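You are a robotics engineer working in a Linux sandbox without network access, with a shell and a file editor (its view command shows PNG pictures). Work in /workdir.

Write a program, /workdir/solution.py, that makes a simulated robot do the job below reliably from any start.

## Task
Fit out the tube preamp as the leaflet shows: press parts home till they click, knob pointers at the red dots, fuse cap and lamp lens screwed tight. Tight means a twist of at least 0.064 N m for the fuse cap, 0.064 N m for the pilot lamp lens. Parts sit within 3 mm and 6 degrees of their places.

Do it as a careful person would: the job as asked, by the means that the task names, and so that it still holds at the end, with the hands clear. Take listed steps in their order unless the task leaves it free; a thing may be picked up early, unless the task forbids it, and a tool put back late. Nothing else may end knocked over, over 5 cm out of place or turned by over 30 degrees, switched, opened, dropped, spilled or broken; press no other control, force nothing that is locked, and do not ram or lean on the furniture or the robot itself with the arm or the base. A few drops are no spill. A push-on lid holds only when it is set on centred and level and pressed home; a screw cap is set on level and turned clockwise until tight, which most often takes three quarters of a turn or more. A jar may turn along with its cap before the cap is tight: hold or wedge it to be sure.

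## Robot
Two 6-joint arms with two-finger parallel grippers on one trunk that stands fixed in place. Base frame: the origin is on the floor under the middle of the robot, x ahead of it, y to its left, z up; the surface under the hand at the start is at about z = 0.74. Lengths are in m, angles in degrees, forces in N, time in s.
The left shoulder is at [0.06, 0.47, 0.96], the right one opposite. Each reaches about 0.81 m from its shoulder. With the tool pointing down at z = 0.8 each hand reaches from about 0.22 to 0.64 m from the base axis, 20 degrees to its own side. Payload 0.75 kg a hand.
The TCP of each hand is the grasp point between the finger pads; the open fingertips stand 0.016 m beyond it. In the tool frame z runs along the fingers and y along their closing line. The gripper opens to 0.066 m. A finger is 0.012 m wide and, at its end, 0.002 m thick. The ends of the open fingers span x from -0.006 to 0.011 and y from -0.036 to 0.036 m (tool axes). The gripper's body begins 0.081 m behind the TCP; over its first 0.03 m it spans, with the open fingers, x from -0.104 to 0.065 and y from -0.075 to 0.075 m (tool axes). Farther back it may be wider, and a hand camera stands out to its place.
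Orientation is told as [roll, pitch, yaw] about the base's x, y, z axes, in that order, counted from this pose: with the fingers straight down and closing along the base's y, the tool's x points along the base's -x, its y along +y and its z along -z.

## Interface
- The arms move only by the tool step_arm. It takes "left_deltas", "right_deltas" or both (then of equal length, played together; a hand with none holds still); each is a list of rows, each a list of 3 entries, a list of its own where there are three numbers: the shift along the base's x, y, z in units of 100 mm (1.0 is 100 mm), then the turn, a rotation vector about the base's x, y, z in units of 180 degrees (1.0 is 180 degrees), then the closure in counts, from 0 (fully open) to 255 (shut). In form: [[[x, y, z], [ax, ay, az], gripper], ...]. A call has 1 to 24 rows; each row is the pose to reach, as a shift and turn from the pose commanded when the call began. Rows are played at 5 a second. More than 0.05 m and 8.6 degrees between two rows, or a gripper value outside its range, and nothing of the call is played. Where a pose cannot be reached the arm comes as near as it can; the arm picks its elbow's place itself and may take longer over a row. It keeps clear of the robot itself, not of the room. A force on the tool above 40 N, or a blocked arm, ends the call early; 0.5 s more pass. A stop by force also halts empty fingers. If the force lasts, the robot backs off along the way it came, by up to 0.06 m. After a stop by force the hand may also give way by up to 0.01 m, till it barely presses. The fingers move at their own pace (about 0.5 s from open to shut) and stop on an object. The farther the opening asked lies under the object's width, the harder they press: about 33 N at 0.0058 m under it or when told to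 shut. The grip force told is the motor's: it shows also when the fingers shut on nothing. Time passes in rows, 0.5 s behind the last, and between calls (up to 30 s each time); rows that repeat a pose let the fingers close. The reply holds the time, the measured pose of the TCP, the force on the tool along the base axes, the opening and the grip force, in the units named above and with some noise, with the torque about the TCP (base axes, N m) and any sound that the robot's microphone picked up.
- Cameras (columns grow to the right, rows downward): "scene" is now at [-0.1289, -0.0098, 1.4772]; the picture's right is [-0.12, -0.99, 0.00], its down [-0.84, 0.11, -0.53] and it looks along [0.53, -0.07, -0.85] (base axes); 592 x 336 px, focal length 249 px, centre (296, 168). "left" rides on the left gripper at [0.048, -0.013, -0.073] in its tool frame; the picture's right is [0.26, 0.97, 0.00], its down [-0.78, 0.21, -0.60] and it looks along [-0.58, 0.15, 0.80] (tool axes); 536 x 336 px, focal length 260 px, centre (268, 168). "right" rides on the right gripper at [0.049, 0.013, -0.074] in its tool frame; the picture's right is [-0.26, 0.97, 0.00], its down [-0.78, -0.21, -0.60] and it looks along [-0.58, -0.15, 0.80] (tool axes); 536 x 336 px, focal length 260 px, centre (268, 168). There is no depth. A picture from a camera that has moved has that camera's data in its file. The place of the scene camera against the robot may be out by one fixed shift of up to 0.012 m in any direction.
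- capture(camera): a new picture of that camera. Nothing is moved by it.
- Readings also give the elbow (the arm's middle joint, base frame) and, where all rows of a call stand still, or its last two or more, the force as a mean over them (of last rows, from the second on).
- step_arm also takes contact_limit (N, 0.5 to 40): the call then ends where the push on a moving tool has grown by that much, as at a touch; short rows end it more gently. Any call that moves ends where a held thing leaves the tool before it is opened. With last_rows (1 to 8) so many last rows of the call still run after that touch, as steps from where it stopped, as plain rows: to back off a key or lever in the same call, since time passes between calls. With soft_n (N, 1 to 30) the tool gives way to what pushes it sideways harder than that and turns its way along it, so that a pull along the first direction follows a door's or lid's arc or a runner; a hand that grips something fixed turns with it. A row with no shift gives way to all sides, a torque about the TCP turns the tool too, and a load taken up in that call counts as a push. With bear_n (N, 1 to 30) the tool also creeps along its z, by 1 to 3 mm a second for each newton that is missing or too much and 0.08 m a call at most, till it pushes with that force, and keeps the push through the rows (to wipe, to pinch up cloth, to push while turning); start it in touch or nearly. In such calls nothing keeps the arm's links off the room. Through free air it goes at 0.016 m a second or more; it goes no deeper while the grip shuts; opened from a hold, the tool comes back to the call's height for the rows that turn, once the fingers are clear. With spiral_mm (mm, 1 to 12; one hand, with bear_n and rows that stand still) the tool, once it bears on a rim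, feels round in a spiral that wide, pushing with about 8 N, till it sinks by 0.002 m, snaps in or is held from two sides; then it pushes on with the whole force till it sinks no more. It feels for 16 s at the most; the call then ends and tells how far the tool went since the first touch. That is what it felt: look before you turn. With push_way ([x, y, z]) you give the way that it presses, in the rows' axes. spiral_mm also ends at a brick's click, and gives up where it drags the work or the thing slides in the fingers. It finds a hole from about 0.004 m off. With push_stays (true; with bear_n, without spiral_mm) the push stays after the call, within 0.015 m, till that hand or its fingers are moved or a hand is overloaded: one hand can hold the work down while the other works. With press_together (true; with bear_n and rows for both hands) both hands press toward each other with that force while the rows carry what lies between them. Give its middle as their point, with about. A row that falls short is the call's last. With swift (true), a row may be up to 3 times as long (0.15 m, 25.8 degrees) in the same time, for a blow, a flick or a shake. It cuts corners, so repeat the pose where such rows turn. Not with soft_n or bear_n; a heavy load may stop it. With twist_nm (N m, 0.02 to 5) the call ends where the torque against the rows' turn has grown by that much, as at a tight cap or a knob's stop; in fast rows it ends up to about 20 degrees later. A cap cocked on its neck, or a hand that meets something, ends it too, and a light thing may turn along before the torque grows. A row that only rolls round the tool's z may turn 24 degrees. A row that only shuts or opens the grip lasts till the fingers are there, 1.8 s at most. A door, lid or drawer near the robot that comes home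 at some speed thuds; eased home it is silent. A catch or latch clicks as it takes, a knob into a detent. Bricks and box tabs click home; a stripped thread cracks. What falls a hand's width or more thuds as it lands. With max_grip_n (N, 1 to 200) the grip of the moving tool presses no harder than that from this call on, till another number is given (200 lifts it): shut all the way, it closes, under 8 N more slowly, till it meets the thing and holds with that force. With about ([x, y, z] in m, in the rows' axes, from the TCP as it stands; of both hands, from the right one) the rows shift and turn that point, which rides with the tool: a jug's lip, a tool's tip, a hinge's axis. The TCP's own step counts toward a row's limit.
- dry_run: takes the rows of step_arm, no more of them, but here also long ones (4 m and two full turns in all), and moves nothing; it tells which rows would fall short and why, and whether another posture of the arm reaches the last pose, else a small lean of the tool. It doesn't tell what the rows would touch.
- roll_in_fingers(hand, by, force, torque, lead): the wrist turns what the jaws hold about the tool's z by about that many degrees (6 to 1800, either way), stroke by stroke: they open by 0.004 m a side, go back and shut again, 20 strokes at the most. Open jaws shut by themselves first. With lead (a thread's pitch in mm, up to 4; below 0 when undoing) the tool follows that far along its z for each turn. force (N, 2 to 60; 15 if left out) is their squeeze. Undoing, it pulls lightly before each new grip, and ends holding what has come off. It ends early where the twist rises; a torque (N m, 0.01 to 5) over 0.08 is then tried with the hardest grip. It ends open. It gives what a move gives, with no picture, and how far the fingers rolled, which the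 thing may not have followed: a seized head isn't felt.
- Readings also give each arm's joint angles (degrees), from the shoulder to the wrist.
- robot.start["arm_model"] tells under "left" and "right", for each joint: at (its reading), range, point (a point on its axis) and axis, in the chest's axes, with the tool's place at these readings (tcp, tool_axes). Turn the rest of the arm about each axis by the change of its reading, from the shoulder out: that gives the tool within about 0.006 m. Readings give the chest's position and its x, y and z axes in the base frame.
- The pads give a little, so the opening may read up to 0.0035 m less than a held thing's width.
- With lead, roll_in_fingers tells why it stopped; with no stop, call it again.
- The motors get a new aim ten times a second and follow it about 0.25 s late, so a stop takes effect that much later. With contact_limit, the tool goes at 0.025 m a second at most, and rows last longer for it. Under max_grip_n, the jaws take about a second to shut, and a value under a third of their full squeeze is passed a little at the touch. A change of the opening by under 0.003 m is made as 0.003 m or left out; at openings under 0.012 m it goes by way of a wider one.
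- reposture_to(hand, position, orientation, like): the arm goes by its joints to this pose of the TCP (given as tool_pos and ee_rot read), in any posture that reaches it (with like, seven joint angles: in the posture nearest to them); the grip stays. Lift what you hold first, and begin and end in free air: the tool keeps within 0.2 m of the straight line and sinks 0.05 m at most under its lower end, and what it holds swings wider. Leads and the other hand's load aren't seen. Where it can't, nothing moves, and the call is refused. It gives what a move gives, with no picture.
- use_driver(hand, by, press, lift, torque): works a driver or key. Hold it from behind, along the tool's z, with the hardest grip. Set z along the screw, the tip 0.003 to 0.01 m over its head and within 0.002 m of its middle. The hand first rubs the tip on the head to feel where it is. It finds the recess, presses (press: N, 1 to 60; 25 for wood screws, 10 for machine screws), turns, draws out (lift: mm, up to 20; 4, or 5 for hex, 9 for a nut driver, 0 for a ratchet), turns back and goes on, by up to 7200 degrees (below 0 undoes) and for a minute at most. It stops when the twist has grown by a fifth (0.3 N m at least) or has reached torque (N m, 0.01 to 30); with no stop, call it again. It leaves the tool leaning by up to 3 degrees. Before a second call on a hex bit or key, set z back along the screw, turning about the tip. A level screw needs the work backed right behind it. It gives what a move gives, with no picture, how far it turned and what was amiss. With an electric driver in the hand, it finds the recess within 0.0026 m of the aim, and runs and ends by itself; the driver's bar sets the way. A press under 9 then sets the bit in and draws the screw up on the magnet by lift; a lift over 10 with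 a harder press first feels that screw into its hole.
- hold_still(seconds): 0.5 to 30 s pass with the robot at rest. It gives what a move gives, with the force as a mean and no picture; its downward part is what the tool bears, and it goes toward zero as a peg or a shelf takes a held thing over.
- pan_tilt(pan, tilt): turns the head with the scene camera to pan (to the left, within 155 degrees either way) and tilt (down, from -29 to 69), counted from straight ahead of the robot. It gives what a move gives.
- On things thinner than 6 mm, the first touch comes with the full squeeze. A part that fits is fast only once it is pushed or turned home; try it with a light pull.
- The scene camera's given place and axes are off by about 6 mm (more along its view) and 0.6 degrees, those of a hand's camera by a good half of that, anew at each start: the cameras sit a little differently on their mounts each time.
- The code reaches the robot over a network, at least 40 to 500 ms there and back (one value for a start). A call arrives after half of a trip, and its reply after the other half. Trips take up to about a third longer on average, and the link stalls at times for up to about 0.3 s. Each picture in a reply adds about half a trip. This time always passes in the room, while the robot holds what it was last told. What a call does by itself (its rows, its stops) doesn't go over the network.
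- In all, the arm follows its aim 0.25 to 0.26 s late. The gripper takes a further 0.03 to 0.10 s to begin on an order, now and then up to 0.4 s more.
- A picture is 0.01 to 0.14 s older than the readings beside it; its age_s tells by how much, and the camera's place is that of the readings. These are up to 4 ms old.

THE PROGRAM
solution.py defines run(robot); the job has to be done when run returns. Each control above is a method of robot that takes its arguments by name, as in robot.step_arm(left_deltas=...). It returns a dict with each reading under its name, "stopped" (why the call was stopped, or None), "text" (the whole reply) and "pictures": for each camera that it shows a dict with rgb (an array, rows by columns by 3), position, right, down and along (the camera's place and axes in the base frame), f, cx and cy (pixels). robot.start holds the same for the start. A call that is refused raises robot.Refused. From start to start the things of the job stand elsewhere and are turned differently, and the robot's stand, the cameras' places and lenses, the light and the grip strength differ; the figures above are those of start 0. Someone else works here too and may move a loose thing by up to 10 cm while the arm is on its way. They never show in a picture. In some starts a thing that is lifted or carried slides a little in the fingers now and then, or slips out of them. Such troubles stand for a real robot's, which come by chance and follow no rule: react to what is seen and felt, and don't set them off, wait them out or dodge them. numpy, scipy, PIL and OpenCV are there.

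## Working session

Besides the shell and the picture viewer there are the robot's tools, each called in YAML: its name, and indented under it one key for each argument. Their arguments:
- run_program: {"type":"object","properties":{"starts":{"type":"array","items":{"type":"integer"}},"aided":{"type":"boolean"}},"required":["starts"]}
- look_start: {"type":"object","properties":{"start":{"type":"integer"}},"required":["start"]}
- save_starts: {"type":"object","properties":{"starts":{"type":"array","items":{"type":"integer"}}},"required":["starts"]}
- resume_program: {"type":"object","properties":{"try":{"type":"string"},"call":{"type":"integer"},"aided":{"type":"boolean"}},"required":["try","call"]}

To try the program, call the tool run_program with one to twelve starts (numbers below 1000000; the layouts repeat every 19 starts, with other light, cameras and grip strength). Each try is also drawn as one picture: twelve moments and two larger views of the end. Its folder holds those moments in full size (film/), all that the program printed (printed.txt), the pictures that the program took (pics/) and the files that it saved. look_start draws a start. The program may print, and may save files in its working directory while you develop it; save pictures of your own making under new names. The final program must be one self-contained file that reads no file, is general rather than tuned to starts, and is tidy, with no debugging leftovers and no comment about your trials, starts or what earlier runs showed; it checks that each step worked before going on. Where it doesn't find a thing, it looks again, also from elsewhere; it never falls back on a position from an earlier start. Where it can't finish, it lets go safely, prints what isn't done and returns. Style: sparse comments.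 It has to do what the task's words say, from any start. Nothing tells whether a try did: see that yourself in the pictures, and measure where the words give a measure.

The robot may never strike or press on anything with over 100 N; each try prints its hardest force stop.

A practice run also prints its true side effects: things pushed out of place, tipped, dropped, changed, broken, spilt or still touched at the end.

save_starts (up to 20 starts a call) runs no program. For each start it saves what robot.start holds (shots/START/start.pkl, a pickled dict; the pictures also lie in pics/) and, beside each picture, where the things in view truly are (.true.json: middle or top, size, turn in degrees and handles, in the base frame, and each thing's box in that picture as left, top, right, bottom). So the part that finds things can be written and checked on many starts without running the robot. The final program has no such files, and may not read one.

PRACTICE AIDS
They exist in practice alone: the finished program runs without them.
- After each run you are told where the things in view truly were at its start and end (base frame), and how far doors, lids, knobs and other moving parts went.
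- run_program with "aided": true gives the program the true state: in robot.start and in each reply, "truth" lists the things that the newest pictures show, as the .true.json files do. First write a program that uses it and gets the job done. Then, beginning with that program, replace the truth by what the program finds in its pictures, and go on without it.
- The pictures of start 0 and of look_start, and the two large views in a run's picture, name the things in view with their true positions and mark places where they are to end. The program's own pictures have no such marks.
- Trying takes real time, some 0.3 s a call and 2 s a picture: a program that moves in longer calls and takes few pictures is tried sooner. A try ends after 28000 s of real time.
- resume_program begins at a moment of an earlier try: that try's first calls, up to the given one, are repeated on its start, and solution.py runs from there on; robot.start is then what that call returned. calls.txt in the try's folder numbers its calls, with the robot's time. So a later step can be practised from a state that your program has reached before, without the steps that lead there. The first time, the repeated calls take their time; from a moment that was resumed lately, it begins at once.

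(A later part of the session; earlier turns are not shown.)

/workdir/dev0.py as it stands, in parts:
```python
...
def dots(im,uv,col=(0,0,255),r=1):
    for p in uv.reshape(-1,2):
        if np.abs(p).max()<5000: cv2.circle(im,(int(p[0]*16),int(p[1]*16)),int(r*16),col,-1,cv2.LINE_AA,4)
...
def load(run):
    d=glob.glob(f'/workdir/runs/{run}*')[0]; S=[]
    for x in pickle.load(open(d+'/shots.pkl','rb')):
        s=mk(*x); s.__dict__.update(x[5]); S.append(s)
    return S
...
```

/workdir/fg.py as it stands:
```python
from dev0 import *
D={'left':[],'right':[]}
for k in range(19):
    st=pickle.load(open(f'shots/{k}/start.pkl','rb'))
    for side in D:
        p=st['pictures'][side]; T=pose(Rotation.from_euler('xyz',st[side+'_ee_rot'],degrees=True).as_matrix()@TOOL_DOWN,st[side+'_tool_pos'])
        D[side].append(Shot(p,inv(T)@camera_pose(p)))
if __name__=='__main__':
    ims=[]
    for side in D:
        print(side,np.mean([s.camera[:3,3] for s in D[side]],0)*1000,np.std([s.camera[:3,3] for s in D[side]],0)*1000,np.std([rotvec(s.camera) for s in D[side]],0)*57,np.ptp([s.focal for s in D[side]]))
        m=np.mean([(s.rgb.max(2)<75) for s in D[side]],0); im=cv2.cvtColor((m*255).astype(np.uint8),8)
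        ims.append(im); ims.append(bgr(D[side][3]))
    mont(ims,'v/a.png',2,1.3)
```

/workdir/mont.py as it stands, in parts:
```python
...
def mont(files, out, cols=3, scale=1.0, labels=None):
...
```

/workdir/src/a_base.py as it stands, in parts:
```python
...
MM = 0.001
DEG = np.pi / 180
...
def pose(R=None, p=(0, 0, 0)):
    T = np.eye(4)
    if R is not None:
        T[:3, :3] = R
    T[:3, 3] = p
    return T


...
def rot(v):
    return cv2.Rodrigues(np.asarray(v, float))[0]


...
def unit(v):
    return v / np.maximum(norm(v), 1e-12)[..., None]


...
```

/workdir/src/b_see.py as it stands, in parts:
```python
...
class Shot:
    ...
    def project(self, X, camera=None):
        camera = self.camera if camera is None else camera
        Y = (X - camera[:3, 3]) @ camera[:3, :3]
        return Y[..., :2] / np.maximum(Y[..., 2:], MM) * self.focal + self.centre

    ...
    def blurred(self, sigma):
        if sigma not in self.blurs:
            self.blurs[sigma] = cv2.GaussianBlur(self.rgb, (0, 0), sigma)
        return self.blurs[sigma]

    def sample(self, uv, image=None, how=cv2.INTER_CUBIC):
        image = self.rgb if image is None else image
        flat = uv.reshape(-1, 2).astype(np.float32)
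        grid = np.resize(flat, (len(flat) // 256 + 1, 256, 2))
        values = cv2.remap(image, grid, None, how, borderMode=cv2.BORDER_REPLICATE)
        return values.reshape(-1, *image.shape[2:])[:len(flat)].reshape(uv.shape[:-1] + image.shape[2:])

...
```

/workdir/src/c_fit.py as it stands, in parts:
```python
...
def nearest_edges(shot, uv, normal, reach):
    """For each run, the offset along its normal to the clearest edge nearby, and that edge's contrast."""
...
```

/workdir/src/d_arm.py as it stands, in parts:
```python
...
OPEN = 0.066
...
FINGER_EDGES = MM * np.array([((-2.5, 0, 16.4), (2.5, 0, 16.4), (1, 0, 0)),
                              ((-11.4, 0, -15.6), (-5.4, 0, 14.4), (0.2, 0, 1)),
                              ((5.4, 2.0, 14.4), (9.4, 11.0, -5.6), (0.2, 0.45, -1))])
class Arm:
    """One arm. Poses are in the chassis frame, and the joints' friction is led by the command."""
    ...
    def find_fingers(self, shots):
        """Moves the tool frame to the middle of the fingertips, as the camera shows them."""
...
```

```bash
cd /workdir && cat src/e_cell.py exp4.py devrec.py fake.py t.py dev0.py mk.sh
```

```text
# ---------------------------------------------------------------- the work place

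TOP_HEIGHT = 0.802
# Views of the printed marks: fingertip place in mm, then heading, tilt and roll in degrees.
SURVEY = {
    'left': [((-40, 150, 120), 30, 40, -135), ((-60, 80, 130), -30, 40, -90), ((-140, 180, 100), -15, 0, -90),
             ((-80, 190, 80), 15, 0, -45), ((10, 0, 110), 0, 25, 135), ((-130, 15, 110), 15, 35, 0)],
    'right': [((-100, -60, 130), -30, 40, 90), ((10, -110, 160), 30, 40, 45), ((-70, -120, 100), 30, 5, 45),
              ((-130, -130, 110), 30, 40, -90), ((-80, 30, 80), -30, 40, 0), ((-140, -90, 90), -15, 0, 0)]}


class Cell:
    """Both arms, and where the chassis stands between them."""

    def __init__(self, robot):
        self.robot = robot
        self.rough = self.sight_chassis()
        self.arms = self.left, self.right = [Arm(robot, side, self.rough) for side in ('left', 'right')]

    def sight_chassis(self):
        score, chassis = find_chassis(self.robot.start['pictures']['scene'], TOP_HEIGHT)
        for pan in (0, 25, -25):
            if score < 0.45:
                self.robot.pan_tilt(pan=pan, tilt=50)
                score, chassis = find_chassis(self.robot.capture(camera='scene')['pictures']['scene'], TOP_HEIGHT)
        if score < 0.35:
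            raise Trouble('the chassis was not found')
        return chassis

    def other(self, arm):
        return self.right if arm is self.left else self.left

    def rest_pose(self, arm):
        point = apply(inv(arm.chassis), [0.38, 0.29 * arm.sign, 0.98])
        return pose(leaning(arm.heading(point), 15), point)

    def survey(self):
        """Calibrates each arm against the marks printed on the chassis."""
        for arm in self.arms:
            arm.reset(self.rest_pose(arm))
        shots = {arm: [] for arm in self.arms}
        for arm in self.arms:
            for attempt, (point, turn, tilt, roll) in enumerate(SURVEY[arm.side] * 2):
                if attempt >= 6 and len(arm.fixes) >= 5:
                    break
                point = MM * np.array(point) + UP * 0.02 * (attempt >= 6)
                view = pose(leaning(arm.heading(point) + turn, tilt, roll), point)
                if not arm.reaches(view, 2):
                    continue
                arm.swing(view)
                shots[arm].append(arm.look())
                count, camera, information = find_marks(shots[arm][-1])
                if count >= 10:
                    arm.keep_fix(camera, information)
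                    misfit = calibrate(self.arms, self.rough)
            if len(arm.fixes) < 3 or misfit > 3:
                raise Trouble(f'the {arm.side} camera could not make out the chassis')
            arm.swing(self.rest_pose(arm))
        for arm in self.arms:
            arm.find_fingers(shots[arm])

    def watch_pose(self, arm, target, distance=0.26, rise=30, turn=0):
        """Pose from which this arm's camera sees the target between its open fingers."""
        heading = arm.heading(target) + turn
        R = leaning(heading, 72 - rise)
        way = leaning(heading, 90 - rise)[:, 2]
        return pose(R, target - distance * way - R @ arm.mount[:3, 3])

    def aligned_look(self, arm):
        """A picture whose camera pose is corrected by the marks that it shows."""
        shot = arm.look()
        count, camera, _ = match_marks(shot, shot.camera, (1.0 * MM, 0.3 * DEG))
        if count >= 4:
            shot.camera = camera
        return shot

def plan(arm, pts):
    h = np.mean([arm.heading(p) for p in pts])
    for t in range(0, 50, 3):
        R = leaning(h, t)
        if all(arm.reaches(pose(R, p), 10) for p in pts): print('tilt', t, 'heading', h); return R
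    raise Trouble('no reach')

def press(arm, force, point, rows=3):
    push = arm.lean(-UP * force, point)
    goal = arm.q + arm.trim + PLAY * np.sign(push) * [0, 1, 1, 0, 1, 0] + push
    arm.send(arm.bridge(list(np.linspace(arm.aim, goal, rows + 1)[1:]) + [goal]))

def relax(arm):
    arm.send(arm.bridge([(arm.aim + arm.q + arm.trim) / 2, arm.q + arm.trim]))
    arm.drag = np.zeros(6)

def one(c, arm, name, src, dst, grip, dia, entry, seat, lift, forces=(6, 12, 18, 24, 30), off=(0, 0), screwit=False, squeeze=200, heading=None):
    obs = c.other(arm); src = np.array(src) * MM; dst = np.array([dst[0] + off[0], dst[1] + off[1], seat]) * MM
    g = UP * grip * MM; up = lambda p, z: np.r_[p[:2], z * MM]
    R = plan(arm, [src + g, up(src, lift) + g, dst + g, up(dst, lift) + g])
    G = pose(R, src + g); print('=====', name)
    if screwit: G = G @ pose(None, (.002, 0, 0))
    REC['tag'] = name + ':pre'
    arm.opening = OPEN
    arm.swing(pose(R, up(src, 95)))
    back = raised(G @ pose(None, (0, 0, -0.015)), .03)
    arm.line(raised(back, .02)); arm.look()
    arm.opening = min(OPEN, dia * MM + .016)
    arm.line(back); arm.look(); print('truth', truth_near(arm, src + g / 2))
    REC['tag'] = name + ':at'; arm.line(raised(G, .02)); arm.descend(G, MM); print(state(arm, G)); arm.look()
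    arm.jaws(0, 3, max_grip_n=squeeze); print('shut', state(arm, G), arm.width); REC['tag'] = name + ':shut'; arm.look()
    held = inv(arm.tool) @ pose(None, src)
    at = lambda p: pose(None, p) @ inv(held)
    arm.line(at(src + UP * .015), 4 * MM); print('lift', state(arm, at(src + UP * .015)))
    arm.line(at(up(src, lift))); REC['tag'] = name + ':lift'; arm.look()
    arm.swing(at(up(dst, lift)))
    obs.swing(c.watch_pose(obs, up(dst, entry)))
    REC['tag'] = name + ':high'; c.aligned_look(arm); c.aligned_look(obs)
    T = at(up(dst, entry + 2)); REC['tag'] = name + ':hover'; arm.descend(T); print('settled', state(arm, T))
    c.aligned_look(arm); c.aligned_look(obs); print('truth', truth_near(arm, up(dst, entry) + g / 2))
    E = at(dst); REC['tag'] = name + ':down'
    q = arm.solve(at(up(dst, entry + 1)), arm.q)
    for z in np.linspace(entry, seat - 3, 5 if entry - seat < 25 else 9):
        prev, q = q, arm.solve(at(up(dst, z)), q); arm.drag[[1, 4]] = np.sign(q - prev)[[1, 4]]
        arm.send(arm.bridge([(q + prev) / 2 + arm.trim + PLAY * arm.drag, q + arm.trim + PLAY * arm.drag])); print('z %.0f' % (z - seat), state(arm, E))
    c.aligned_look(arm); c.aligned_look(obs); print('truth', truth_near(arm, dst + g / 2)); REC['tag'] = name + ':pushed'
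    for f in forces:
        if (arm.tool - E)[2, 3] > .004 and f > 12: break
        press(arm, f, (arm.tool @ held)[:3, 3]); print('push', f, state(arm, E))
    c.aligned_look(arm); c.aligned_look(obs); print('truth', truth_near(arm, dst + g / 2))
    relax(arm); print('relaxed', state(arm, E))
    if screwit:
        for k in range(4):
            r = c.robot.roll_in_fingers(hand=arm.side, by=180, force=12, torque=0.08, lead=1); arm.note(r); print('rolled', state(arm, E), arm.torque)
            REC['tag'] = name + ':rolled'; c.aligned_look(obs); arm.look(); print('truth', truth_near(arm, dst + g / 2))
        arm.aim = arm.q + arm.trim
    elif name != 'fuse':
        press(arm, -4, (arm.tool @ held)[:3, 3]); print('pull', state(arm, E)); relax(arm)
    arm.jaws(min(OPEN, dia * MM + .014), max_grip_n=200); print('open', state(arm, E))
    arm.line(raised(arm.tool @ pose(None, (0, 0, -.03)), .025)); REC['tag'] = name + ':after'; c.aligned_look(arm); c.aligned_look(obs); print('truth', truth_near(arm, dst + g / 2))
    obs.swing(c.rest_pose(obs))
    arm.swing(pose(leaning(arm.heading(dst), 35), up(arm.tool[:3, 3], 130))); arm.reset(c.rest_pose(arm))

def run(robot):
    c = Cell(robot); c.survey()
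    print('chassis', c.left.chassis[:3, 3] * 1000, rotvec(c.left.chassis) / DEG, REC['t'])
    for a in c.arms: print(len(a.fixes), a.offsets / DEG, unscrew(inv(a.given_mount) @ a.mount) * np.repeat([1000, 57.3], 3), 'jaw', a.jaw[:3, 3] * 1000)
    L, R = c.arms
    mode = int(round(robot.start['left_tool_pos'][0] * 1e4))
    if abs(mode - 4087) > 6:
        one(c, L, 'rect', (153, 268, -43), (62, -22), 48, 32, 8, 1, 35)
        one(c, L, 'xfmr', (90, 230, -43), (62, 50), 38, 36, 8, 1, 35)
        one(c, L, 'tube', (20, 235, -43), (2, -22), 34, 21, 8, 1, 35)
        one(c, R, 'shield', (88, -275, -50), (2, -22), 42, 25, 60, 1, 80)
    if abs(mode - 4580) > 6:
        one(c, R, 'fuse', (-50, -335, -50), (-58, -131), 38, 6, 20, 11, 45, forces=(), squeeze=12)
        one(c, R, 'lens', (88, -335, -50), (-58, -83), 19, 20, 14, 4, 55, forces=(4,), screwit=True)
        one(c, R, 'cap', (15, -335, -50), (-58, -131), 22, 21, 32, 16, 55, forces=(4,), screwit=True)
        one(c, R, 'knob', (-50, -275, -50), (-62, -30), 21, 26, 12, 3, 55)


# ---- dev recorder
import pickle, traceback
np.set_printoptions(precision=1, suppress=True, linewidth=220)
REC = dict(shots=[], tag='', truth=None, t=0)
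_look, _note = Arm.look, Arm.note
def look(self):
    s = _look(self); REC['shots'].append((s, dict(true=true_frame(self), tag=REC['tag'], side=self.side, model=s.camera.copy(), tool=self.tool, width=self.width, t=REC['t'], chassis=self.chassis, truth=REC['truth']))); return s
STD = ('time_s', 'left_', 'right_', 'chest', 'head pan')
def note(self, reply):
    _note(self, reply); REC['t'] = reply['time_s']
    h = ' / '.join(l for l in reply['text'].split('\n') if l.strip() and not l.startswith(STD))
    if h or self.stopped: print('   [%.0f %s %s] %s | %s' % (REC['t'], self.side, REC['tag'], self.stopped or '', h[:300]))
_send = Arm.send
REC['log'] = []
def send(self, aims, **o):
    q0 = self.q; r = _send(self, aims, **o)
    REC['log'].append(dict(side=self.side, tag=REC['tag'], t=REC['t'], q0=q0, aims=np.array(aims), q=self.q, drag=self.drag.copy(), trim=self.trim.copy(), F=self.force, M=self.torque, tool=self.tool, w=self.width)); return r
Arm.send = send
Arm.look, Arm.note
def look(self):
    s = _look(self); REC['shots'].append((s, dict(true=true_frame(self), tag=REC['tag'], side=self.side, model=s.camera.copy(), tool=self.tool, width=self.width, t=REC['t'], chassis=self.chassis, truth=REC['truth']))); return s
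def note(self, reply):
    n = len(self.heard); _note(self, reply); REC['t'] = reply['time_s']
    h = self.heard[n:].strip()
    if h or self.stopped: print('   [%.0f %s %s] %s | %s' % (REC['t'], self.side, REC['tag'], self.stopped or '', h[:300]))
Arm.look, Arm.note = look, note
class Spy:
    def __init__(s, r): s._r = r
    def __getattr__(s, k):
        a = getattr(s._r, k)
        if k != 'capture': return a
        def f(**kw):
            r = a(**kw); REC['truth'] = r.get('truth'); return r
        return f
def dump():
    pickle.dump([(s.rgb.astype(np.uint8), s.focal, s.centre, s.camera, s.free > 0, i) for s, i in REC['shots']], open('shots.pkl', 'wb')); pickle.dump(REC['log'], open('log.pkl', 'wb'))
def true_frame(arm):
    if 'frame' not in REC:
        for t in (REC['truth'] or []) + list(arm.robot.start.get('truth') or []):
            if 'chassis' in t['name']: REC['frame'] = pose(rot(UP * (t['yaw'] + 90) * DEG), (t['centre'][0], t['centre'][1], .802))
    return REC.get('frame', arm.chassis)
def truth_near(arm, p, d=.03):
    o = []; W = true_frame(arm)
    for t in REC['truth'] or []:
        c = apply(inv(W), t['centre'])
        if norm(c - p) < d and 'chassis' not in t['name']: o.append('%s %s yaw %.0f tilt %s' % (t['name'].split()[-1], np.round(c * 1000 - [0, 0, t['size'][2] * 500], 1), t['yaw'] + 90 - rotvec(W)[2] / DEG, t['tilt']))
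    return o
def state(arm, ref=None):
    T = arm.tool
    s = 'F%s' % (arm.force.round().astype(int),)
    if ref is None: return '%s %s' % (T[:3, 3] * 1000, s)
    return 'd%s r%s %s' % ((T - ref)[:3, 3] * 1000, rotvec(T @ inv(ref)) / DEG, s)
_run = run
def run(robot):
    try: _run(Spy(robot))
    except Exception: print(traceback.format_exc())
    finally: dump()
"""kinematic stand-in for the robot: checks row limits and runs the motion code offline"""
import pickle,numpy as np
def make(G,k=2):
    class Fake:
        class Refused(Exception): pass
        def __init__(s):
            s.start=pickle.load(open(f'/workdir/shots/{k}/start.pkl','rb')); s.K={x:G['Chain'](s.start,x) for x in('left','right')}
            s.q={x:s.K[x].zero.copy() for x in s.K}; s.w={x:.066 for x in s.K}; s.t=0; s.n=0; s.trace=[]
        def reply(s):
            r=dict(time_s=s.t,text='',stopped=None); s.n+=1
            for x in s.K:
                q=s.q[x]+np.radians([0,1.1,.5,0,.1,0]); T=s.K[x].forward(q)
                r.update({x+'_tool_pos':T[:3,3],x+'_ee_rot':G['Rotation'].from_matrix(T[:3,:3]@G['TOOL_DOWN']).as_euler('xyz',degrees=True),x+'_joint angles':np.degrees(np.insert(q,2,0)),x+'_width':s.w[x],x+'_contact_force':[0,0,0],x+'_torque':[0,0,0]})
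            return r
        def step_arm(s,left_deltas=None,right_deltas=None,**kw):
            for x,rows in(('left',left_deltas),('right',right_deltas)):
                if not rows: continue
                assert len(rows)<=24
                T0=P=s.K[x].forward(s.q[x])
                for d,a,g in rows:
                    T=G['pose'](G['rot'](np.array(a)*np.pi)@T0[:3,:3],T0[:3,3]+np.array(d)/10)
                    assert np.linalg.norm((T-P)[:3,3])<.05 and np.linalg.norm(G['rotvec'](T@G['inv'](P)))<np.radians(8.6) and 0<=g<=255
                    s.q[x]=s.K[x].inverse(T,s.q[x],False); P=T; s.w[x]=.066*(1-g/255); s.trace.append((dict(s.q),dict(s.w)))
                s.t+=.2*len(rows)+.7
            return s.reply()
        def reposture_to(s,hand,position,orientation,like):
            s.q[hand]=np.radians(like)[[0,1,3,4,5,6]]; s.t+=3; return s.reply()
        def roll_in_fingers(s,**k): return s.reply()
        def capture(s,camera): return s.start
    return Fake()
def hand(G,w):
    F=G['FINGER']; P=[(F+[0,w/2,0])*[1,s,1] for s in(-1,1)]
    P.append([(x,y,z) for x in np.linspace(-.03,.065,5) for y in np.linspace(-.075,.075,7) for z in (-.081,-.111)])
    P.append([(x,y,z) for x in np.linspace(-.104,-.03,4) for y in (-.03,0,.03) for z in (-.081,-.111)])
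    return np.vstack(P)
def gaps(G,r):
    o=[]
    for q,w in r.trace:
        A,B=[G['apply'](r.K[x].forward(q[x]+np.radians([0,1.1,.5,0,.1,0])),hand(G,w[x])) for x in('left','right')]
        o.append(np.linalg.norm(A[:,None]-B[None],axis=2).min())
    return np.array(o)
import fake
for k in (2,5):
    G={}; exec(compile(open('solution.py').read(),'solution.py','exec'),G)
    def survey(s):
        for a in s.arms:
            a.chassis=s.rough=G['pose'](None,(.529,.05,.802)); a.reset(s.rest_pose(a))
            for p,tu,t,r in G['SURVEY'][a.side]:
                p=G['np'].array(p)/1000; V=G['pose'](G['leaning'](a.heading(p)+tu,t,r),p); assert a.reaches(V,2),p; a.swing(V)
            a.swing(s.rest_pose(a))
    G['Cell'].survey=survey; G['dump']=lambda:0
    r=fake.make(G,k); G['run'](r); print(r.t,r.n)
    g=fake.gaps(G,r); print('gaps',[int(g[i:i+30].min()*1000) for i in range(0,len(g),30)])
import pickle,sys,json,glob,os
_f=sorted(glob.glob('/workdir/src/[a-y]_*.py'))
exec(compile(''.join(open(f).read() for f in _f),'all','exec'))
from mont import mont
np.set_printoptions(precision=2,suppress=True,linewidth=200)
def crop(sh,X,half,size=300,gamma=1,flip=True):
    """upright crop around point X; returns image and mapping"""
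    c=sh.project(np.array(X,float)); u=sh.project(np.array(X)+UP*.002)-c
    d=norm(np.array(X)-sh.camera[:3,3]); k=size/2/(half*sh.focal/d)
    a=np.arctan2(u[0],-u[1]) if flip and norm(u)>.3 else 0
    A=k*np.array([[np.cos(a),np.sin(a)],[-np.sin(a),np.cos(a)]]); M=np.c_[A,size/2-A@c]
    im=cv2.warpAffine((255*(sh.rgb/255)**gamma)[...,::-1],M,(size,size),flags=cv2.INTER_CUBIC).clip(0,255).astype(np.uint8)
    return np.ascontiguousarray(im),lambda uv: uv@A.T+M[:,2]
def dots(im,uv,col=(0,0,255),r=1):
    for p in uv.reshape(-1,2):
        if np.abs(p).max()<5000: cv2.circle(im,(int(p[0]*16),int(p[1]*16)),int(r*16),col,-1,cv2.LINE_AA,4)
def fit_rim(shots,x,y,z,r,halves='nf',reach=(3,2,1.5,1.2),minel=.35,fix=()):
    v=np.array([x,y,z,r],float)
    for R in reach:
        O=[]
        for sh in shots:
            if unit(sh.camera[:3,3]-v[:3]*MM)[2]<minel: continue
            own,uv,n=[a[0] for a in Shape([],[(0,v[3],halves)]).drawn(sh,pose(None,v[:3]*MM)[None])]
            s,g=nearest_edges(sh,uv,n,R); ok=g>10
            if ok.sum()>=3: O.append((sh,own[ok]/v[3],(uv+s[:,None,None]*n)[ok],n[ok]))
        v0=v.copy()
        f=lambda v: np.concatenate([((sh.project(o*v[3]+v[:3]*MM)-uv)*n).sum(-1).mean(1) for sh,o,uv,n in O]+[(v-v0)*[100*(i in fix) for i in range(4)]])
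        s=least_squares(f,v,loss='cauchy',f_scale=.25); v=s.x
    return v,len(O),np.median(np.abs(s.fun)).round(2)
def mk(rgb,f,c,cam,free,*a):
    s=Shot(dict(rgb=rgb,f=f,cx=c[0]+.5,cy=c[1]+.5),cam); s.free=np.float32(free); return s
def load(run):
    d=glob.glob(f'/workdir/runs/{run}*')[0]; S=[]
    for x in pickle.load(open(d+'/shots.pkl','rb')):
        s=mk(*x); s.__dict__.update(x[5]); S.append(s)
    return S
def bgr(s,mask=False): return np.ascontiguousarray((s.rgb+(mask*60*(1-s.free[...,None])*[0,0,1]))[...,::-1].clip(0,255)).astype(np.uint8)
#!/bin/bash
cd /workdir; cat src/[a-y]_*.py "$@" > solution.py; python3 -c "import ast;ast.parse(open('solution.py').read())"; wc -l solution.py
```

```bash
cd /workdir && cat fg2.py; cat t2.py; cat mont.py; ls runs runs/009_start2 | head -40; cat runs/009_start2/printed.txt | head -30
```

```text
from fg import *
def edges(g,w=.066):
    xa,xb,zt,kx,ky,t0=g; t=((np.arange(16)+.5)/16).reshape(4,4,1); P=[];Dr=[]
    for s in(-1,1):
        m=np.array([1,s,1])
        for a,b,tt in (((xa,0,zt),(xb,0,zt),np.linspace(.25,.75,4).reshape(1,4,1)),((xa-kx*32,0,zt-32),(xa-2*kx,0,zt-2),t),((xb+2*kx,t0+2*ky,zt-2),(xb+kx*22,t0+ky*22,zt-22),t)):
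            a,b=(np.array(a)*MM+[0,w/2,0])*m,(np.array(b)*MM+[0,w/2,0])*m
            P.append(a+(b-a)*tt); Dr.append(s*(b-a)+0*tt)
    return np.concatenate(P),np.concatenate(Dr)
def drawn(sh,P,Dr):
    uv=sh.project(P); w=unit(sh.project(P+.01*Dr)-uv); return uv,w[...,::-1]*[1,-1]
g=np.array([-4,6,16,.36,.5,1.]); S=D['left']+D['right']; off=[]
P,Dr=edges(g); G=np.stack(np.meshgrid(*[np.arange(-9,9.1,1.5)*MM]*3),-1).reshape(-1,3)
for sh in S:
    uv,n=drawn(sh,P+G[:,None,None],Dr); im=np.log(sh.blurred(1.5).max(2)+20)
    d=(sh.sample(uv+3*n,im)-sh.sample(uv-3*n,im)).mean(2); sc=np.tanh(d*2).mean(1); k=np.abs(sc).argmax(); off.append(G[k])
print(sc[k]); off=np.array(off)
from scipy.optimize import least_squares
for reach in (6,4,3,2,2):
    O=[]; P,Dr=edges(g)
    for sh,o in zip(S,off):
        uv,n=drawn(sh,P+o,Dr); s,c=nearest_edges(sh,uv,n,reach); O.append((uv+s[:,None,None]*n,n,c/(c+20)))
    def f(v):
        P,_=edges(v[:6]); o=v[6:].reshape(-1,3)
        return np.concatenate([((sh.project(P+d*MM)-uv)*n).sum(-1).mean(1)*w for sh,d,(uv,n,w) in zip(S,o,O)]+[v[6:]*.03,(v[:6]-[-4,6,16,.36,.5,1])*[0,0,0,5,0,1]])
    r=least_squares(f,np.r_[g,off.ravel()/MM],loss='soft_l1',f_scale=.3,max_nfev=15); g=r.x[:6]; off=r.x[6:].reshape(-1,3)*MM
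    print(g,np.median(abs(r.fun)))
o=off/MM; print(o[:19].mean(0),o[:19].std(0),o[19:].mean(0),o[19:].std(0)); print(o[[2,5,21,24]])
print(np.abs(r.fun[:38*18]).reshape(38,18).mean(1))
from dev0 import *
for r,k in (('009_start2',2),('009_start5',5)):
    class R: start=pickle.load(open(f'shots/{k}/start.pkl','rb'))
    for side in('left','right'):
        S=[s for s in load(r) if s.tag=='' and s.side==side]
        a=Arm(R,side,np.eye(4)); a.find_fingers(S); print(len(S),a.jaw[:3,3]*1000-[3.3,0,0])
import sys, cv2, numpy as np
def mont(files, out, cols=3, scale=1.0, labels=None):
    ims=[cv2.imread(f) if isinstance(f,str) else f for f in files]
    ims=[cv2.resize(i,None,fx=scale,fy=scale,interpolation=cv2.INTER_CUBIC) for i in ims]
    h=max(i.shape[0] for i in ims); w=max(i.shape[1] for i in ims)
    rows=(len(ims)+cols-1)//cols
    M=np.zeros((rows*h,cols*w,3),np.uint8)
    for k,i in enumerate(ims):
        M[k//cols*h:k//cols*h+i.shape[0],k%cols*w:k%cols*w+i.shape[1]]=i
        if labels: cv2.putText(M,str(labels[k]),(k%cols*w+3,k//cols*h+14),0,0.5,(0,255,255),1)
    cv2.imwrite(out,M)
if __name__=='__main__':
    mont(sys.argv[4:],sys.argv[1],int(sys.argv[2]),float(sys.argv[3]),[f.split('/')[-1] for f in sys.argv[4:]])
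runs:
002_start4
003_start2
004_start2
005_start2
005_start5
005_start6
006_start7
007_start7
008_start2
008_start5
009_start2
009_start5

runs/009_start2:
calls.txt
film
film.png
pics
printed.txt
shots.pkl
solution.py
chassis [530.3  53.8 801.3] [0.  0.  0.9] misfit 0.7557928926985276 64.1
6 [-1.9 -0.3  0.4  3.7  1.   4.4] [ 0.7 -1.3  2.  -0.3 -0.  -0.1]
6 [ 0.7  0.  -0.  -0.4 -2.3  0.7] [ 1.5 -1.1 -0.7  0.2 -0.1 -0.1]
mode 4580
tilt 33 heading -27.211160324067507
===== rect
truth ['large rectifier tube [155.8 261.8  -1.3] yaw -1 tilt 0']
d[-0.3  2.   2.1] r[0.1 0.  0. ] F[-15.2   3.8   3.5] T[-1.1 -1.9  0.7] w52.1
d[ 0.8 -0.6  1.4] r[-0.2 -0.3  0.4] F[-10.4   2.7   4.7] T[ 1.8  2.6 -1.2] w52.1
d[ 0.2 -1.   0.9] r[-0.   0.1 -0.1] F[ 4.2 -0.8 -8.3] T[ 0.8 -3.   0.4] w52.1
shut d[ 1.  -0.8  2.9] r[ 0.1 -0.1 -0.1] F[ 9.9 -2.  -0.6] T[ 1.7  0.5 -0.5] w28.2
lift d[1.  0.5 1.3] r[ 0.1 -0.5 -0.2] F[ 9.5 -2.1 -7.8] T[-1.5 -2.6  0.7] w28.2
truth ['large rectifier tube [154.8 261.9  75.7] yaw -1 tilt 1']
foot [-22.1 -17.8 102.6] ['large rectifier tube [-29.5 -15.4 145.7] yaw -19 tilt 13']
h 12 d[ 0.  -0.2  0.6] r[-0.2  0.3  0.2] F[-3.9  2.9  2.7] T[1.  2.9 0.7] w28.2
h 8 d[1.9 0.6 1.8] r[ 0.  -0.3  0.2] F[ 1.6 -1.   4.1] T[1.3 2.9 0.4] w28.2
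h 5 d[-0.8  1.2 -6.5] r[ 0.2  0.3 -0.1] F[ 6.9 -6.5  1.3] T[2.2 2.1 0.1] w28.2
h 3 d[ 0.3 -0.1  3.8] r[ 0.   0.  -0.1] F[-10.9  11.3  -0.3] T[-1.   0.4 -0.1] w28.2
h 2 d[ 0.3 -0.9  1.2] r[-0.2 -0.2  0.1] F[ 1.8 -2.1  3.7] T[1.4 2.4 0.7] w28.2
settled d[-0.1 -0.8  2.5] r[-0.2  0.1 -0.2] F[ 6.9 -6.2  1.8] T[1.3 2.2 0.6] w28.2
truth ['large rectifier tube [ 60.3 -28.7  55.7] yaw -1 tilt 0']
z 8 d[-0.7 -1.   7.1] r[-0.2  0.1 -0.1] F[ 8.4 -7.2  1.7] T[1.3 2.6 0.9] w28.2
z 5 d[-0.6 -0.8  4.5] r[-0.2  0.  -0.2] F[ 8.  -8.   1.8] T[1.4 2.8 0.8] w28.2
z 2 d[-0.6 -0.1  2.1] r[-0.2  0.  -0.1] F[ 1.2 -0.2  1.6] T[1.1 1.9 0.5] w28.2
z -1 d[-0.1 -0.   1.6] r[-0.2 -0.2 -0.1] F[-1.2  2.4  2.1] T[1.9 2.2 0.7] w28.2
truth ['large rectifier tube [ 60.3 -27.7  45.7] yaw -1 tilt 0']
push 8 d[-1.1  0.7 -1. ] r[-0.2  0.   0. ] F[-5.5  6.8  4.8] T[-2.5 -3.1 -0.5] w28.2
push 16 d[-0.2  0.7 -2.2] r[-0.7 -0.1 -0. ] F[ 16.8 -14.4  16.7] T[1.5 2.8 1.7] w28.2
push 24 d[ 0.1  0.4 -3. ] r[-1.   0.2  0.2] F[ 13.4 -12.9  28.5] T[2.1 1.  0.4] w28.2
truth ['large rectifier tube [ 60.3 -26.7  42.7] yaw -1 tilt 0']
```

View /workdir/start0/pics/000_scene.png

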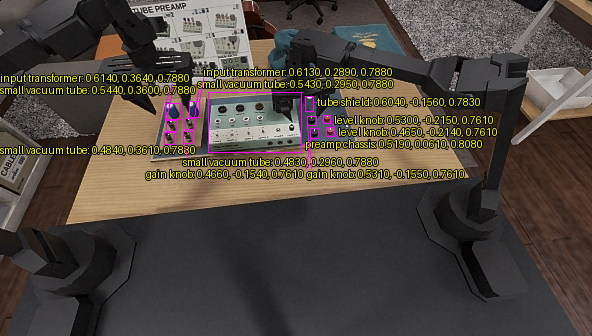

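```bash
cd /workdir && cat > t2.py <<'EOF'
from dev0 import *
ims=[]
for r,k in (('009_start2',2),('009_start5',5)):
    class R: start=pickle.load(open(f'shots/{k}/start.pkl','rb'))
    for side in('left','right'):
        S=[s for s in load(r) if s.tag=='' and s.side==side]
        a=Arm(R,side,np.eye(4)); m0=a.mount.copy(); a.find_fingers(S); print(len(S),a.jaw[:3,3]*1000-[3.3,0,0])
        sh=S[0]; im=cv2.resize((255*(sh.rgb/255)**.6)[...,::-1].astype(np.uint8),None,fx=2,fy=2,interpolation=cv2.INTER_CUBIC)
        t = (np.arange(16).reshape(4, 4, 1) + 0.5) / 16
        P=np.concatenate([(a_ + t * (b - a_) + [0, OPEN / 2, 0]) * [1, s, 1] for s in (-1,1) for a_,b,w in FINGER_EDGES])
        dots(im,sh.project(P+a.jaw[:3,3],m0)*2+.5)
        ims.append(im[250:])
mont(ims,'v/a.png',cols=1)
EOF
python3 t2.py
```

```text
6 [ 0.6  -0.89 -2.54]
6 [-0.26 -1.16 -2.65]
6 [ 1.95  2.28 -4.47]
6 [0.27 1.68 1.84]
```

View /workdir/v/a.png

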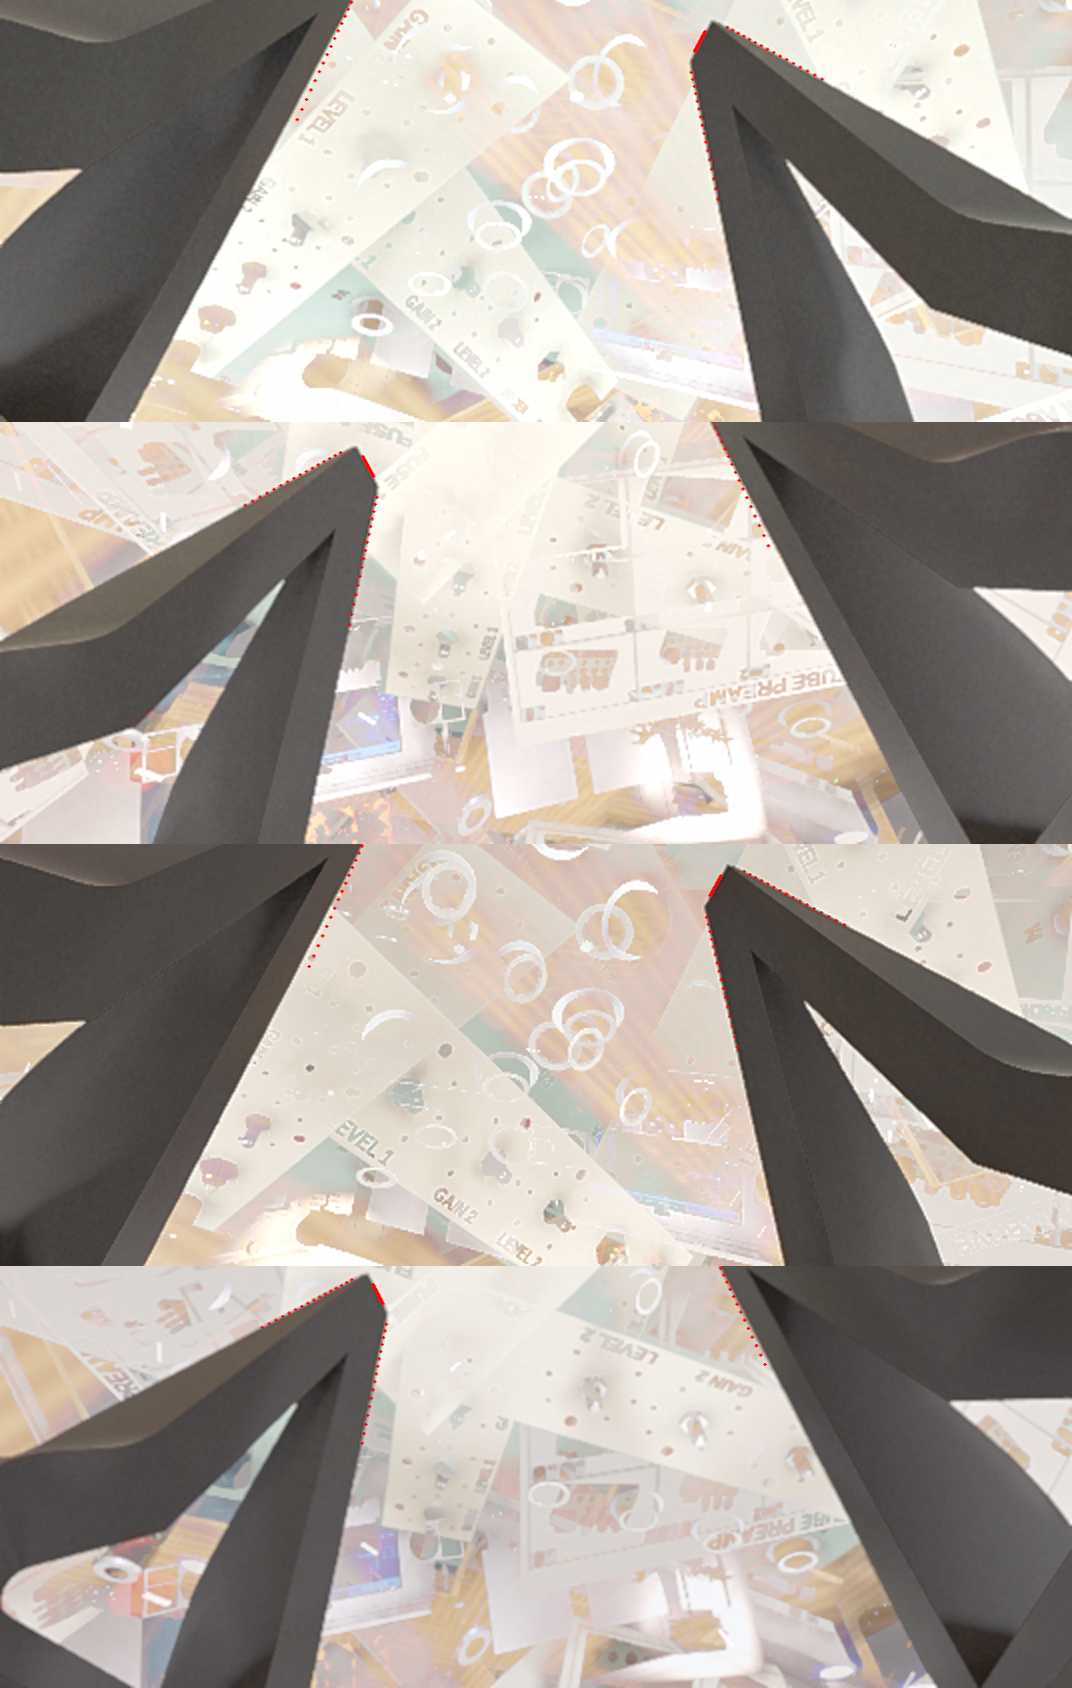

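```bash
cd /workdir && cat fg.py; cat > t2.py <<'EOF'
from dev0 import *
ims=[]
for r,k in (('009_start5',5),):
    class R: start=pickle.load(open(f'shots/{k}/start.pkl','rb'))
    for side in('left',):
        S=[s for s in load(r) if s.tag=='' and s.side==side]
        a=Arm(R,side,np.eye(4)); m0=a.mount.copy(); a.find_fingers(S); print(len(S),a.jaw[:3,3]*1000-[3.3,0,0])
        sh=S[0]; im=cv2.resize((255*(sh.rgb/255)**.6)[...,::-1].astype(np.uint8),None,fx=3,fy=3,interpolation=cv2.INTER_CUBIC)
        t = (np.arange(16).reshape(4, 4, 1) + 0.5) / 16
        P=np.concatenate([(a_ + t * (b - a_) + [0, OPEN / 2, 0]) * [1, s, 1] for s in (-1,1) for a_,b,w in FINGER_EDGES])
        dots(im,sh.project(P+a.jaw[:3,3],m0)*3+1)
        ims.append(im)
mont(ims,'v/a.png',cols=1)
EOF
python3 t2.py
```

```text
from dev0 import *
D={'left':[],'right':[]}
for k in range(19):
    st=pickle.load(open(f'shots/{k}/start.pkl','rb'))
    for side in D:
        p=st['pictures'][side]; T=pose(Rotation.from_euler('xyz',st[side+'_ee_rot'],degrees=True).as_matrix()@TOOL_DOWN,st[side+'_tool_pos'])
        D[side].append(Shot(p,inv(T)@camera_pose(p)))
if __name__=='__main__':
    ims=[]
    for side in D:
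        print(side,np.mean([s.camera[:3,3] for s in D[side]],0)*1000,np.std([s.camera[:3,3] for s in D[side]],0)*1000,np.std([rotvec(s.camera) for s in D[side]],0)*57,np.ptp([s.focal for s in D[side]]))
        m=np.mean([(s.rgb.max(2)<75) for s in D[side]],0); im=cv2.cvtColor((m*255).astype(np.uint8),8)
        ims.append(im); ims.append(bgr(D[side][3]))
    mont(ims,'v/a.png',2,1.3)
6 [ 1.95  2.28 -4.47]
```

View /workdir/v/a.png

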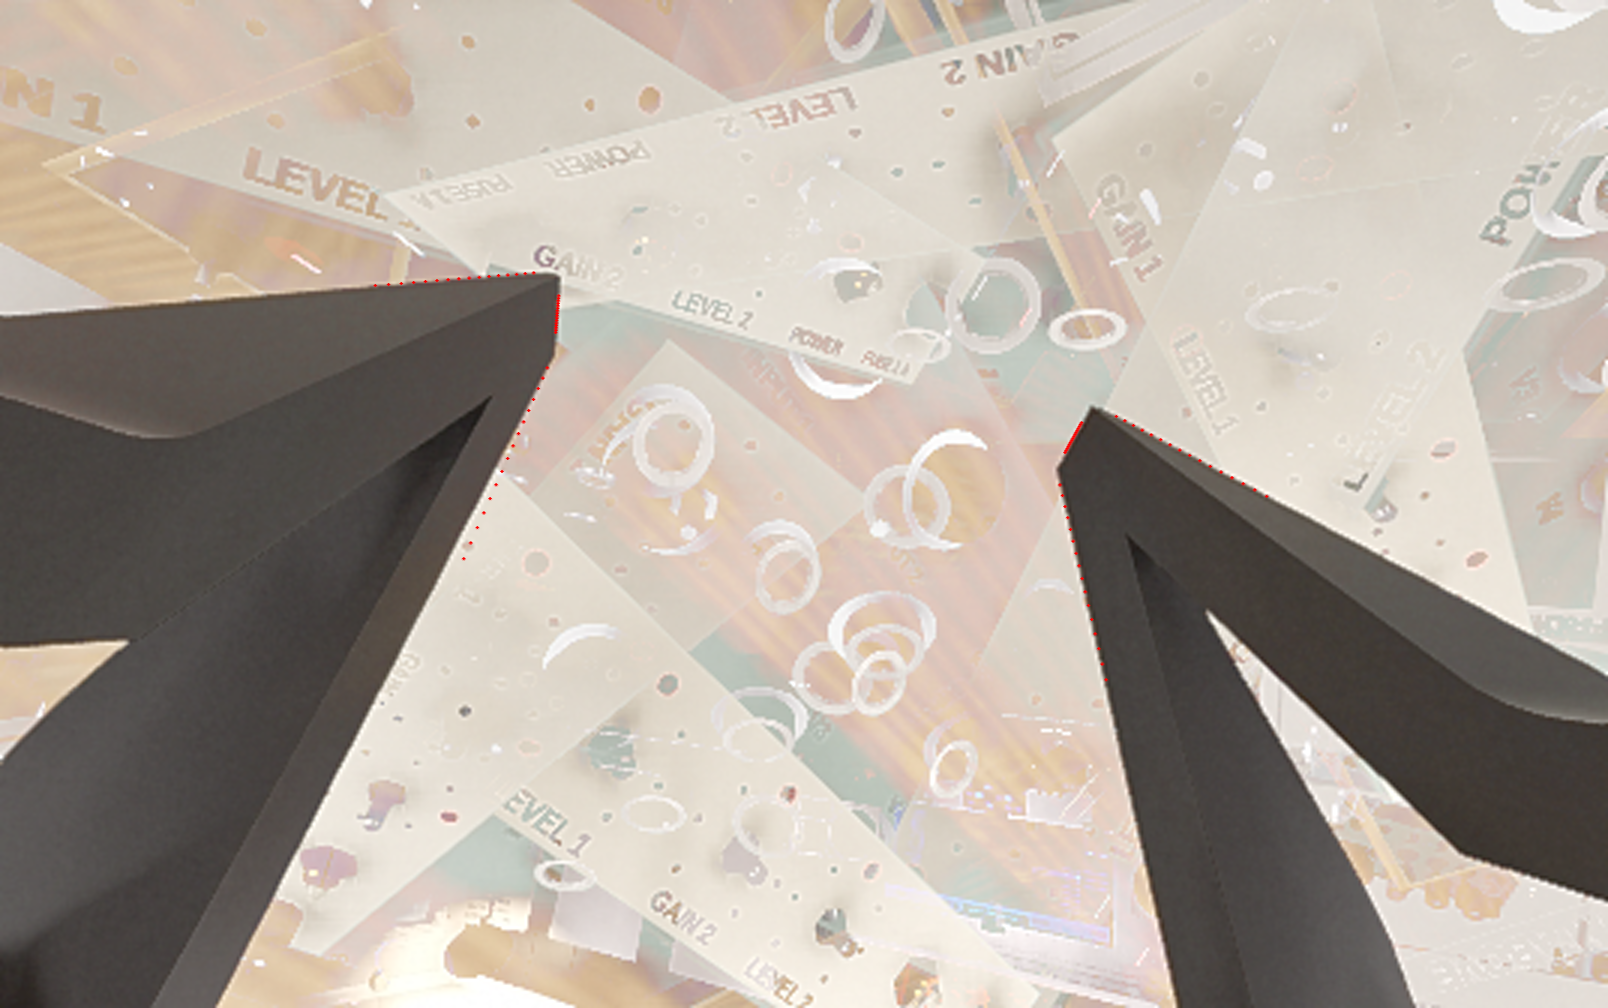

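```bash
cd /workdir && cat > fg3.py <<'EOF'
from fg import *
from scipy.optimize import least_squares
from scipy.sparse import lil_matrix
def edges(g,w=.066):
    zt,xb0,xb1,yb1,xc0,yc0,xc1,yc1=g; P=[];Dr=[]
    for s in(-1,1):
        m=np.array([1,s,1])
        for a,b,n in (((xb0+2.5,0,zt),(xc0-2.5,0,zt),1),((xb1,yb1,-30),(xb0,0,14),6),((xc0,yc0,14),(xc1,yc1,-10),6)):
            a,b=(np.array(a)*MM+[0,w/2,0])*m,(np.array(b)*MM+[0,w/2,0])*m
            tt=((np.arange(4*n)+.5)/(4*n)).reshape(n,4,1)
            P.append(a+(b-a)*tt); Dr.append(s*(b-a)+0*tt)
    return np.concatenate(P),np.concatenate(Dr)
def drawn(sh,P,Dr,cam):
    uv=sh.project(P,cam); w=unit(sh.project(P+.01*Dr,cam)-uv); return uv,w[...,::-1]*[1,-1]
g=np.array([16.4,-2.4,-17,0,8.7,2,17,14]); S=D['left']+D['right']; off=[]
P,Dr=edges(g); G=np.stack(np.meshgrid(*[np.arange(-9,9.1,1.5)*MM]*3),-1).reshape(-1,3)
for sh in S:
    uv,n=drawn(sh,P+G[:,None,None],Dr,sh.camera); im=np.log(sh.blurred(1.5).max(2)+20)
    d=(sh.sample(uv+4*n,im)-sh.sample(uv-4*n,im)).mean(2); sc=np.tanh(d*2).mean(1); k=np.abs(sc).argmax(); off.append(np.r_[G[k]/MM,0,0,0])
off=np.array(off)
cam=lambda sh,o: pose(rot(o[3:]*DEG)@sh.camera[:3,:3],sh.camera[:3,3]-o[:3]*MM)
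for reach in (10,8,6,4,3,2,2):
    O=[]; P,Dr=edges(g)
    for sh,o in zip(S,off):
        uv,n=drawn(sh,P,Dr,cam(sh,o)); s,c=nearest_edges(sh,uv,n,reach); O.append((uv+s[:,None,None]*n,n,c/(c+20)))
    def f(v):
        P,_=edges(v[:8]); o=v[8:].reshape(-1,6)
        return np.concatenate([((sh.project(P,cam(sh,d))-uv)*n).sum(-1).mean(1)*w for sh,d,(uv,n,w) in zip(S,o,O)]+[(o*np.repeat([.08,.6],3)).ravel()])
    sp=lil_matrix((38*32,8+228)); sp[:38*26,:8]=1
    for i in range(38): sp[26*i:26*i+26,8+6*i:14+6*i]=1; sp[38*26+6*i:38*26+6*i+6,8+6*i:14+6*i]=1
    r=least_squares(f,np.r_[g,off.ravel()],loss='soft_l1',f_scale=.3,max_nfev=25,jac_sparsity=sp,x_scale='jac'); g=r.x[:8]; off=r.x[8:].reshape(-1,6)
    print(g,np.median(abs(r.fun)))
o=off; print(o[:19].mean(0),o[:19].std(0),o[19:].mean(0),o[19:].std(0),sep='\n'); print(o[[2,5,21,24]])
print(np.median(r.fun[:38*26].reshape(38,26),0)); print(np.abs(r.fun[:38*26]).reshape(38,26).mean(1))
EOF
time python3 fg3.py
```

```text
[ 18.47  -2.7  -14.45   2.23   9.6   -1.11  14.97   3.68] 0.20012804807809884
[ 16.93  -2.67 -17.24   3.73   8.91   0.83  14.57   8.14] 0.0800337187269941
[ 16.67  -2.87 -17.48   3.77   8.39   1.71  13.84  10.29] 0.06361721378363482
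[ 16.7   -2.93 -17.65   3.83   8.26   2.08  13.66  10.84] 0.06026180647379968
[ 16.55  -2.95 -17.7    3.84   8.17   2.1   13.55  10.91] 0.057452206437999344
[ 16.52  -2.94 -17.76   3.88   8.15   2.12  13.47  11.11] 0.05513575375757633
[ 16.47  -2.94 -17.81   3.91   8.12   2.15  13.45  11.12] 0.055760036300529905
[-0.25  0.34 -0.45  0.19 -0.16  0.04]
[2.21 3.33 4.13 0.17 0.4  0.71]
[ 0.47 -0.31  3.13  0.04  0.22  0.04]
[3.54 3.07 4.1  0.33 0.69 1.25]
[[-2.5  -0.28  0.73  0.17 -0.88  1.  ]
 [-2.61  8.41  9.38  0.18  0.11 -0.22]
 [ 0.64 -2.34 -1.62  0.06  0.13  0.62]
 [ 0.36  0.9   1.42  0.55 -0.23 -0.19]]
[-0.02  0.03 -0.01 -0.01 -0.   -0.02  0.01  0.02 -0.03 -0.    0.01 -0.01  0.01 -0.08 -0.01  0.   -0.01  0.01  0.02  0.02  0.01 -0.01  0.   -0.01  0.02 -0.01]
[0.07 0.04 0.16 0.14 0.08 0.17 0.03 0.07 0.04 0.1  0.21 0.05 0.04 0.05 0.05 0.04 0.06 0.04 0.06 0.15 0.06 0.06 0.07 0.06 0.08 0.15 0.05 0.2  0.3  0.04 0.05 0.11 0.05 0.04 0.44 0.04 0.05 0.04]
real	0m7.649s
user	0m7.645s
sys	0m0.228s
```

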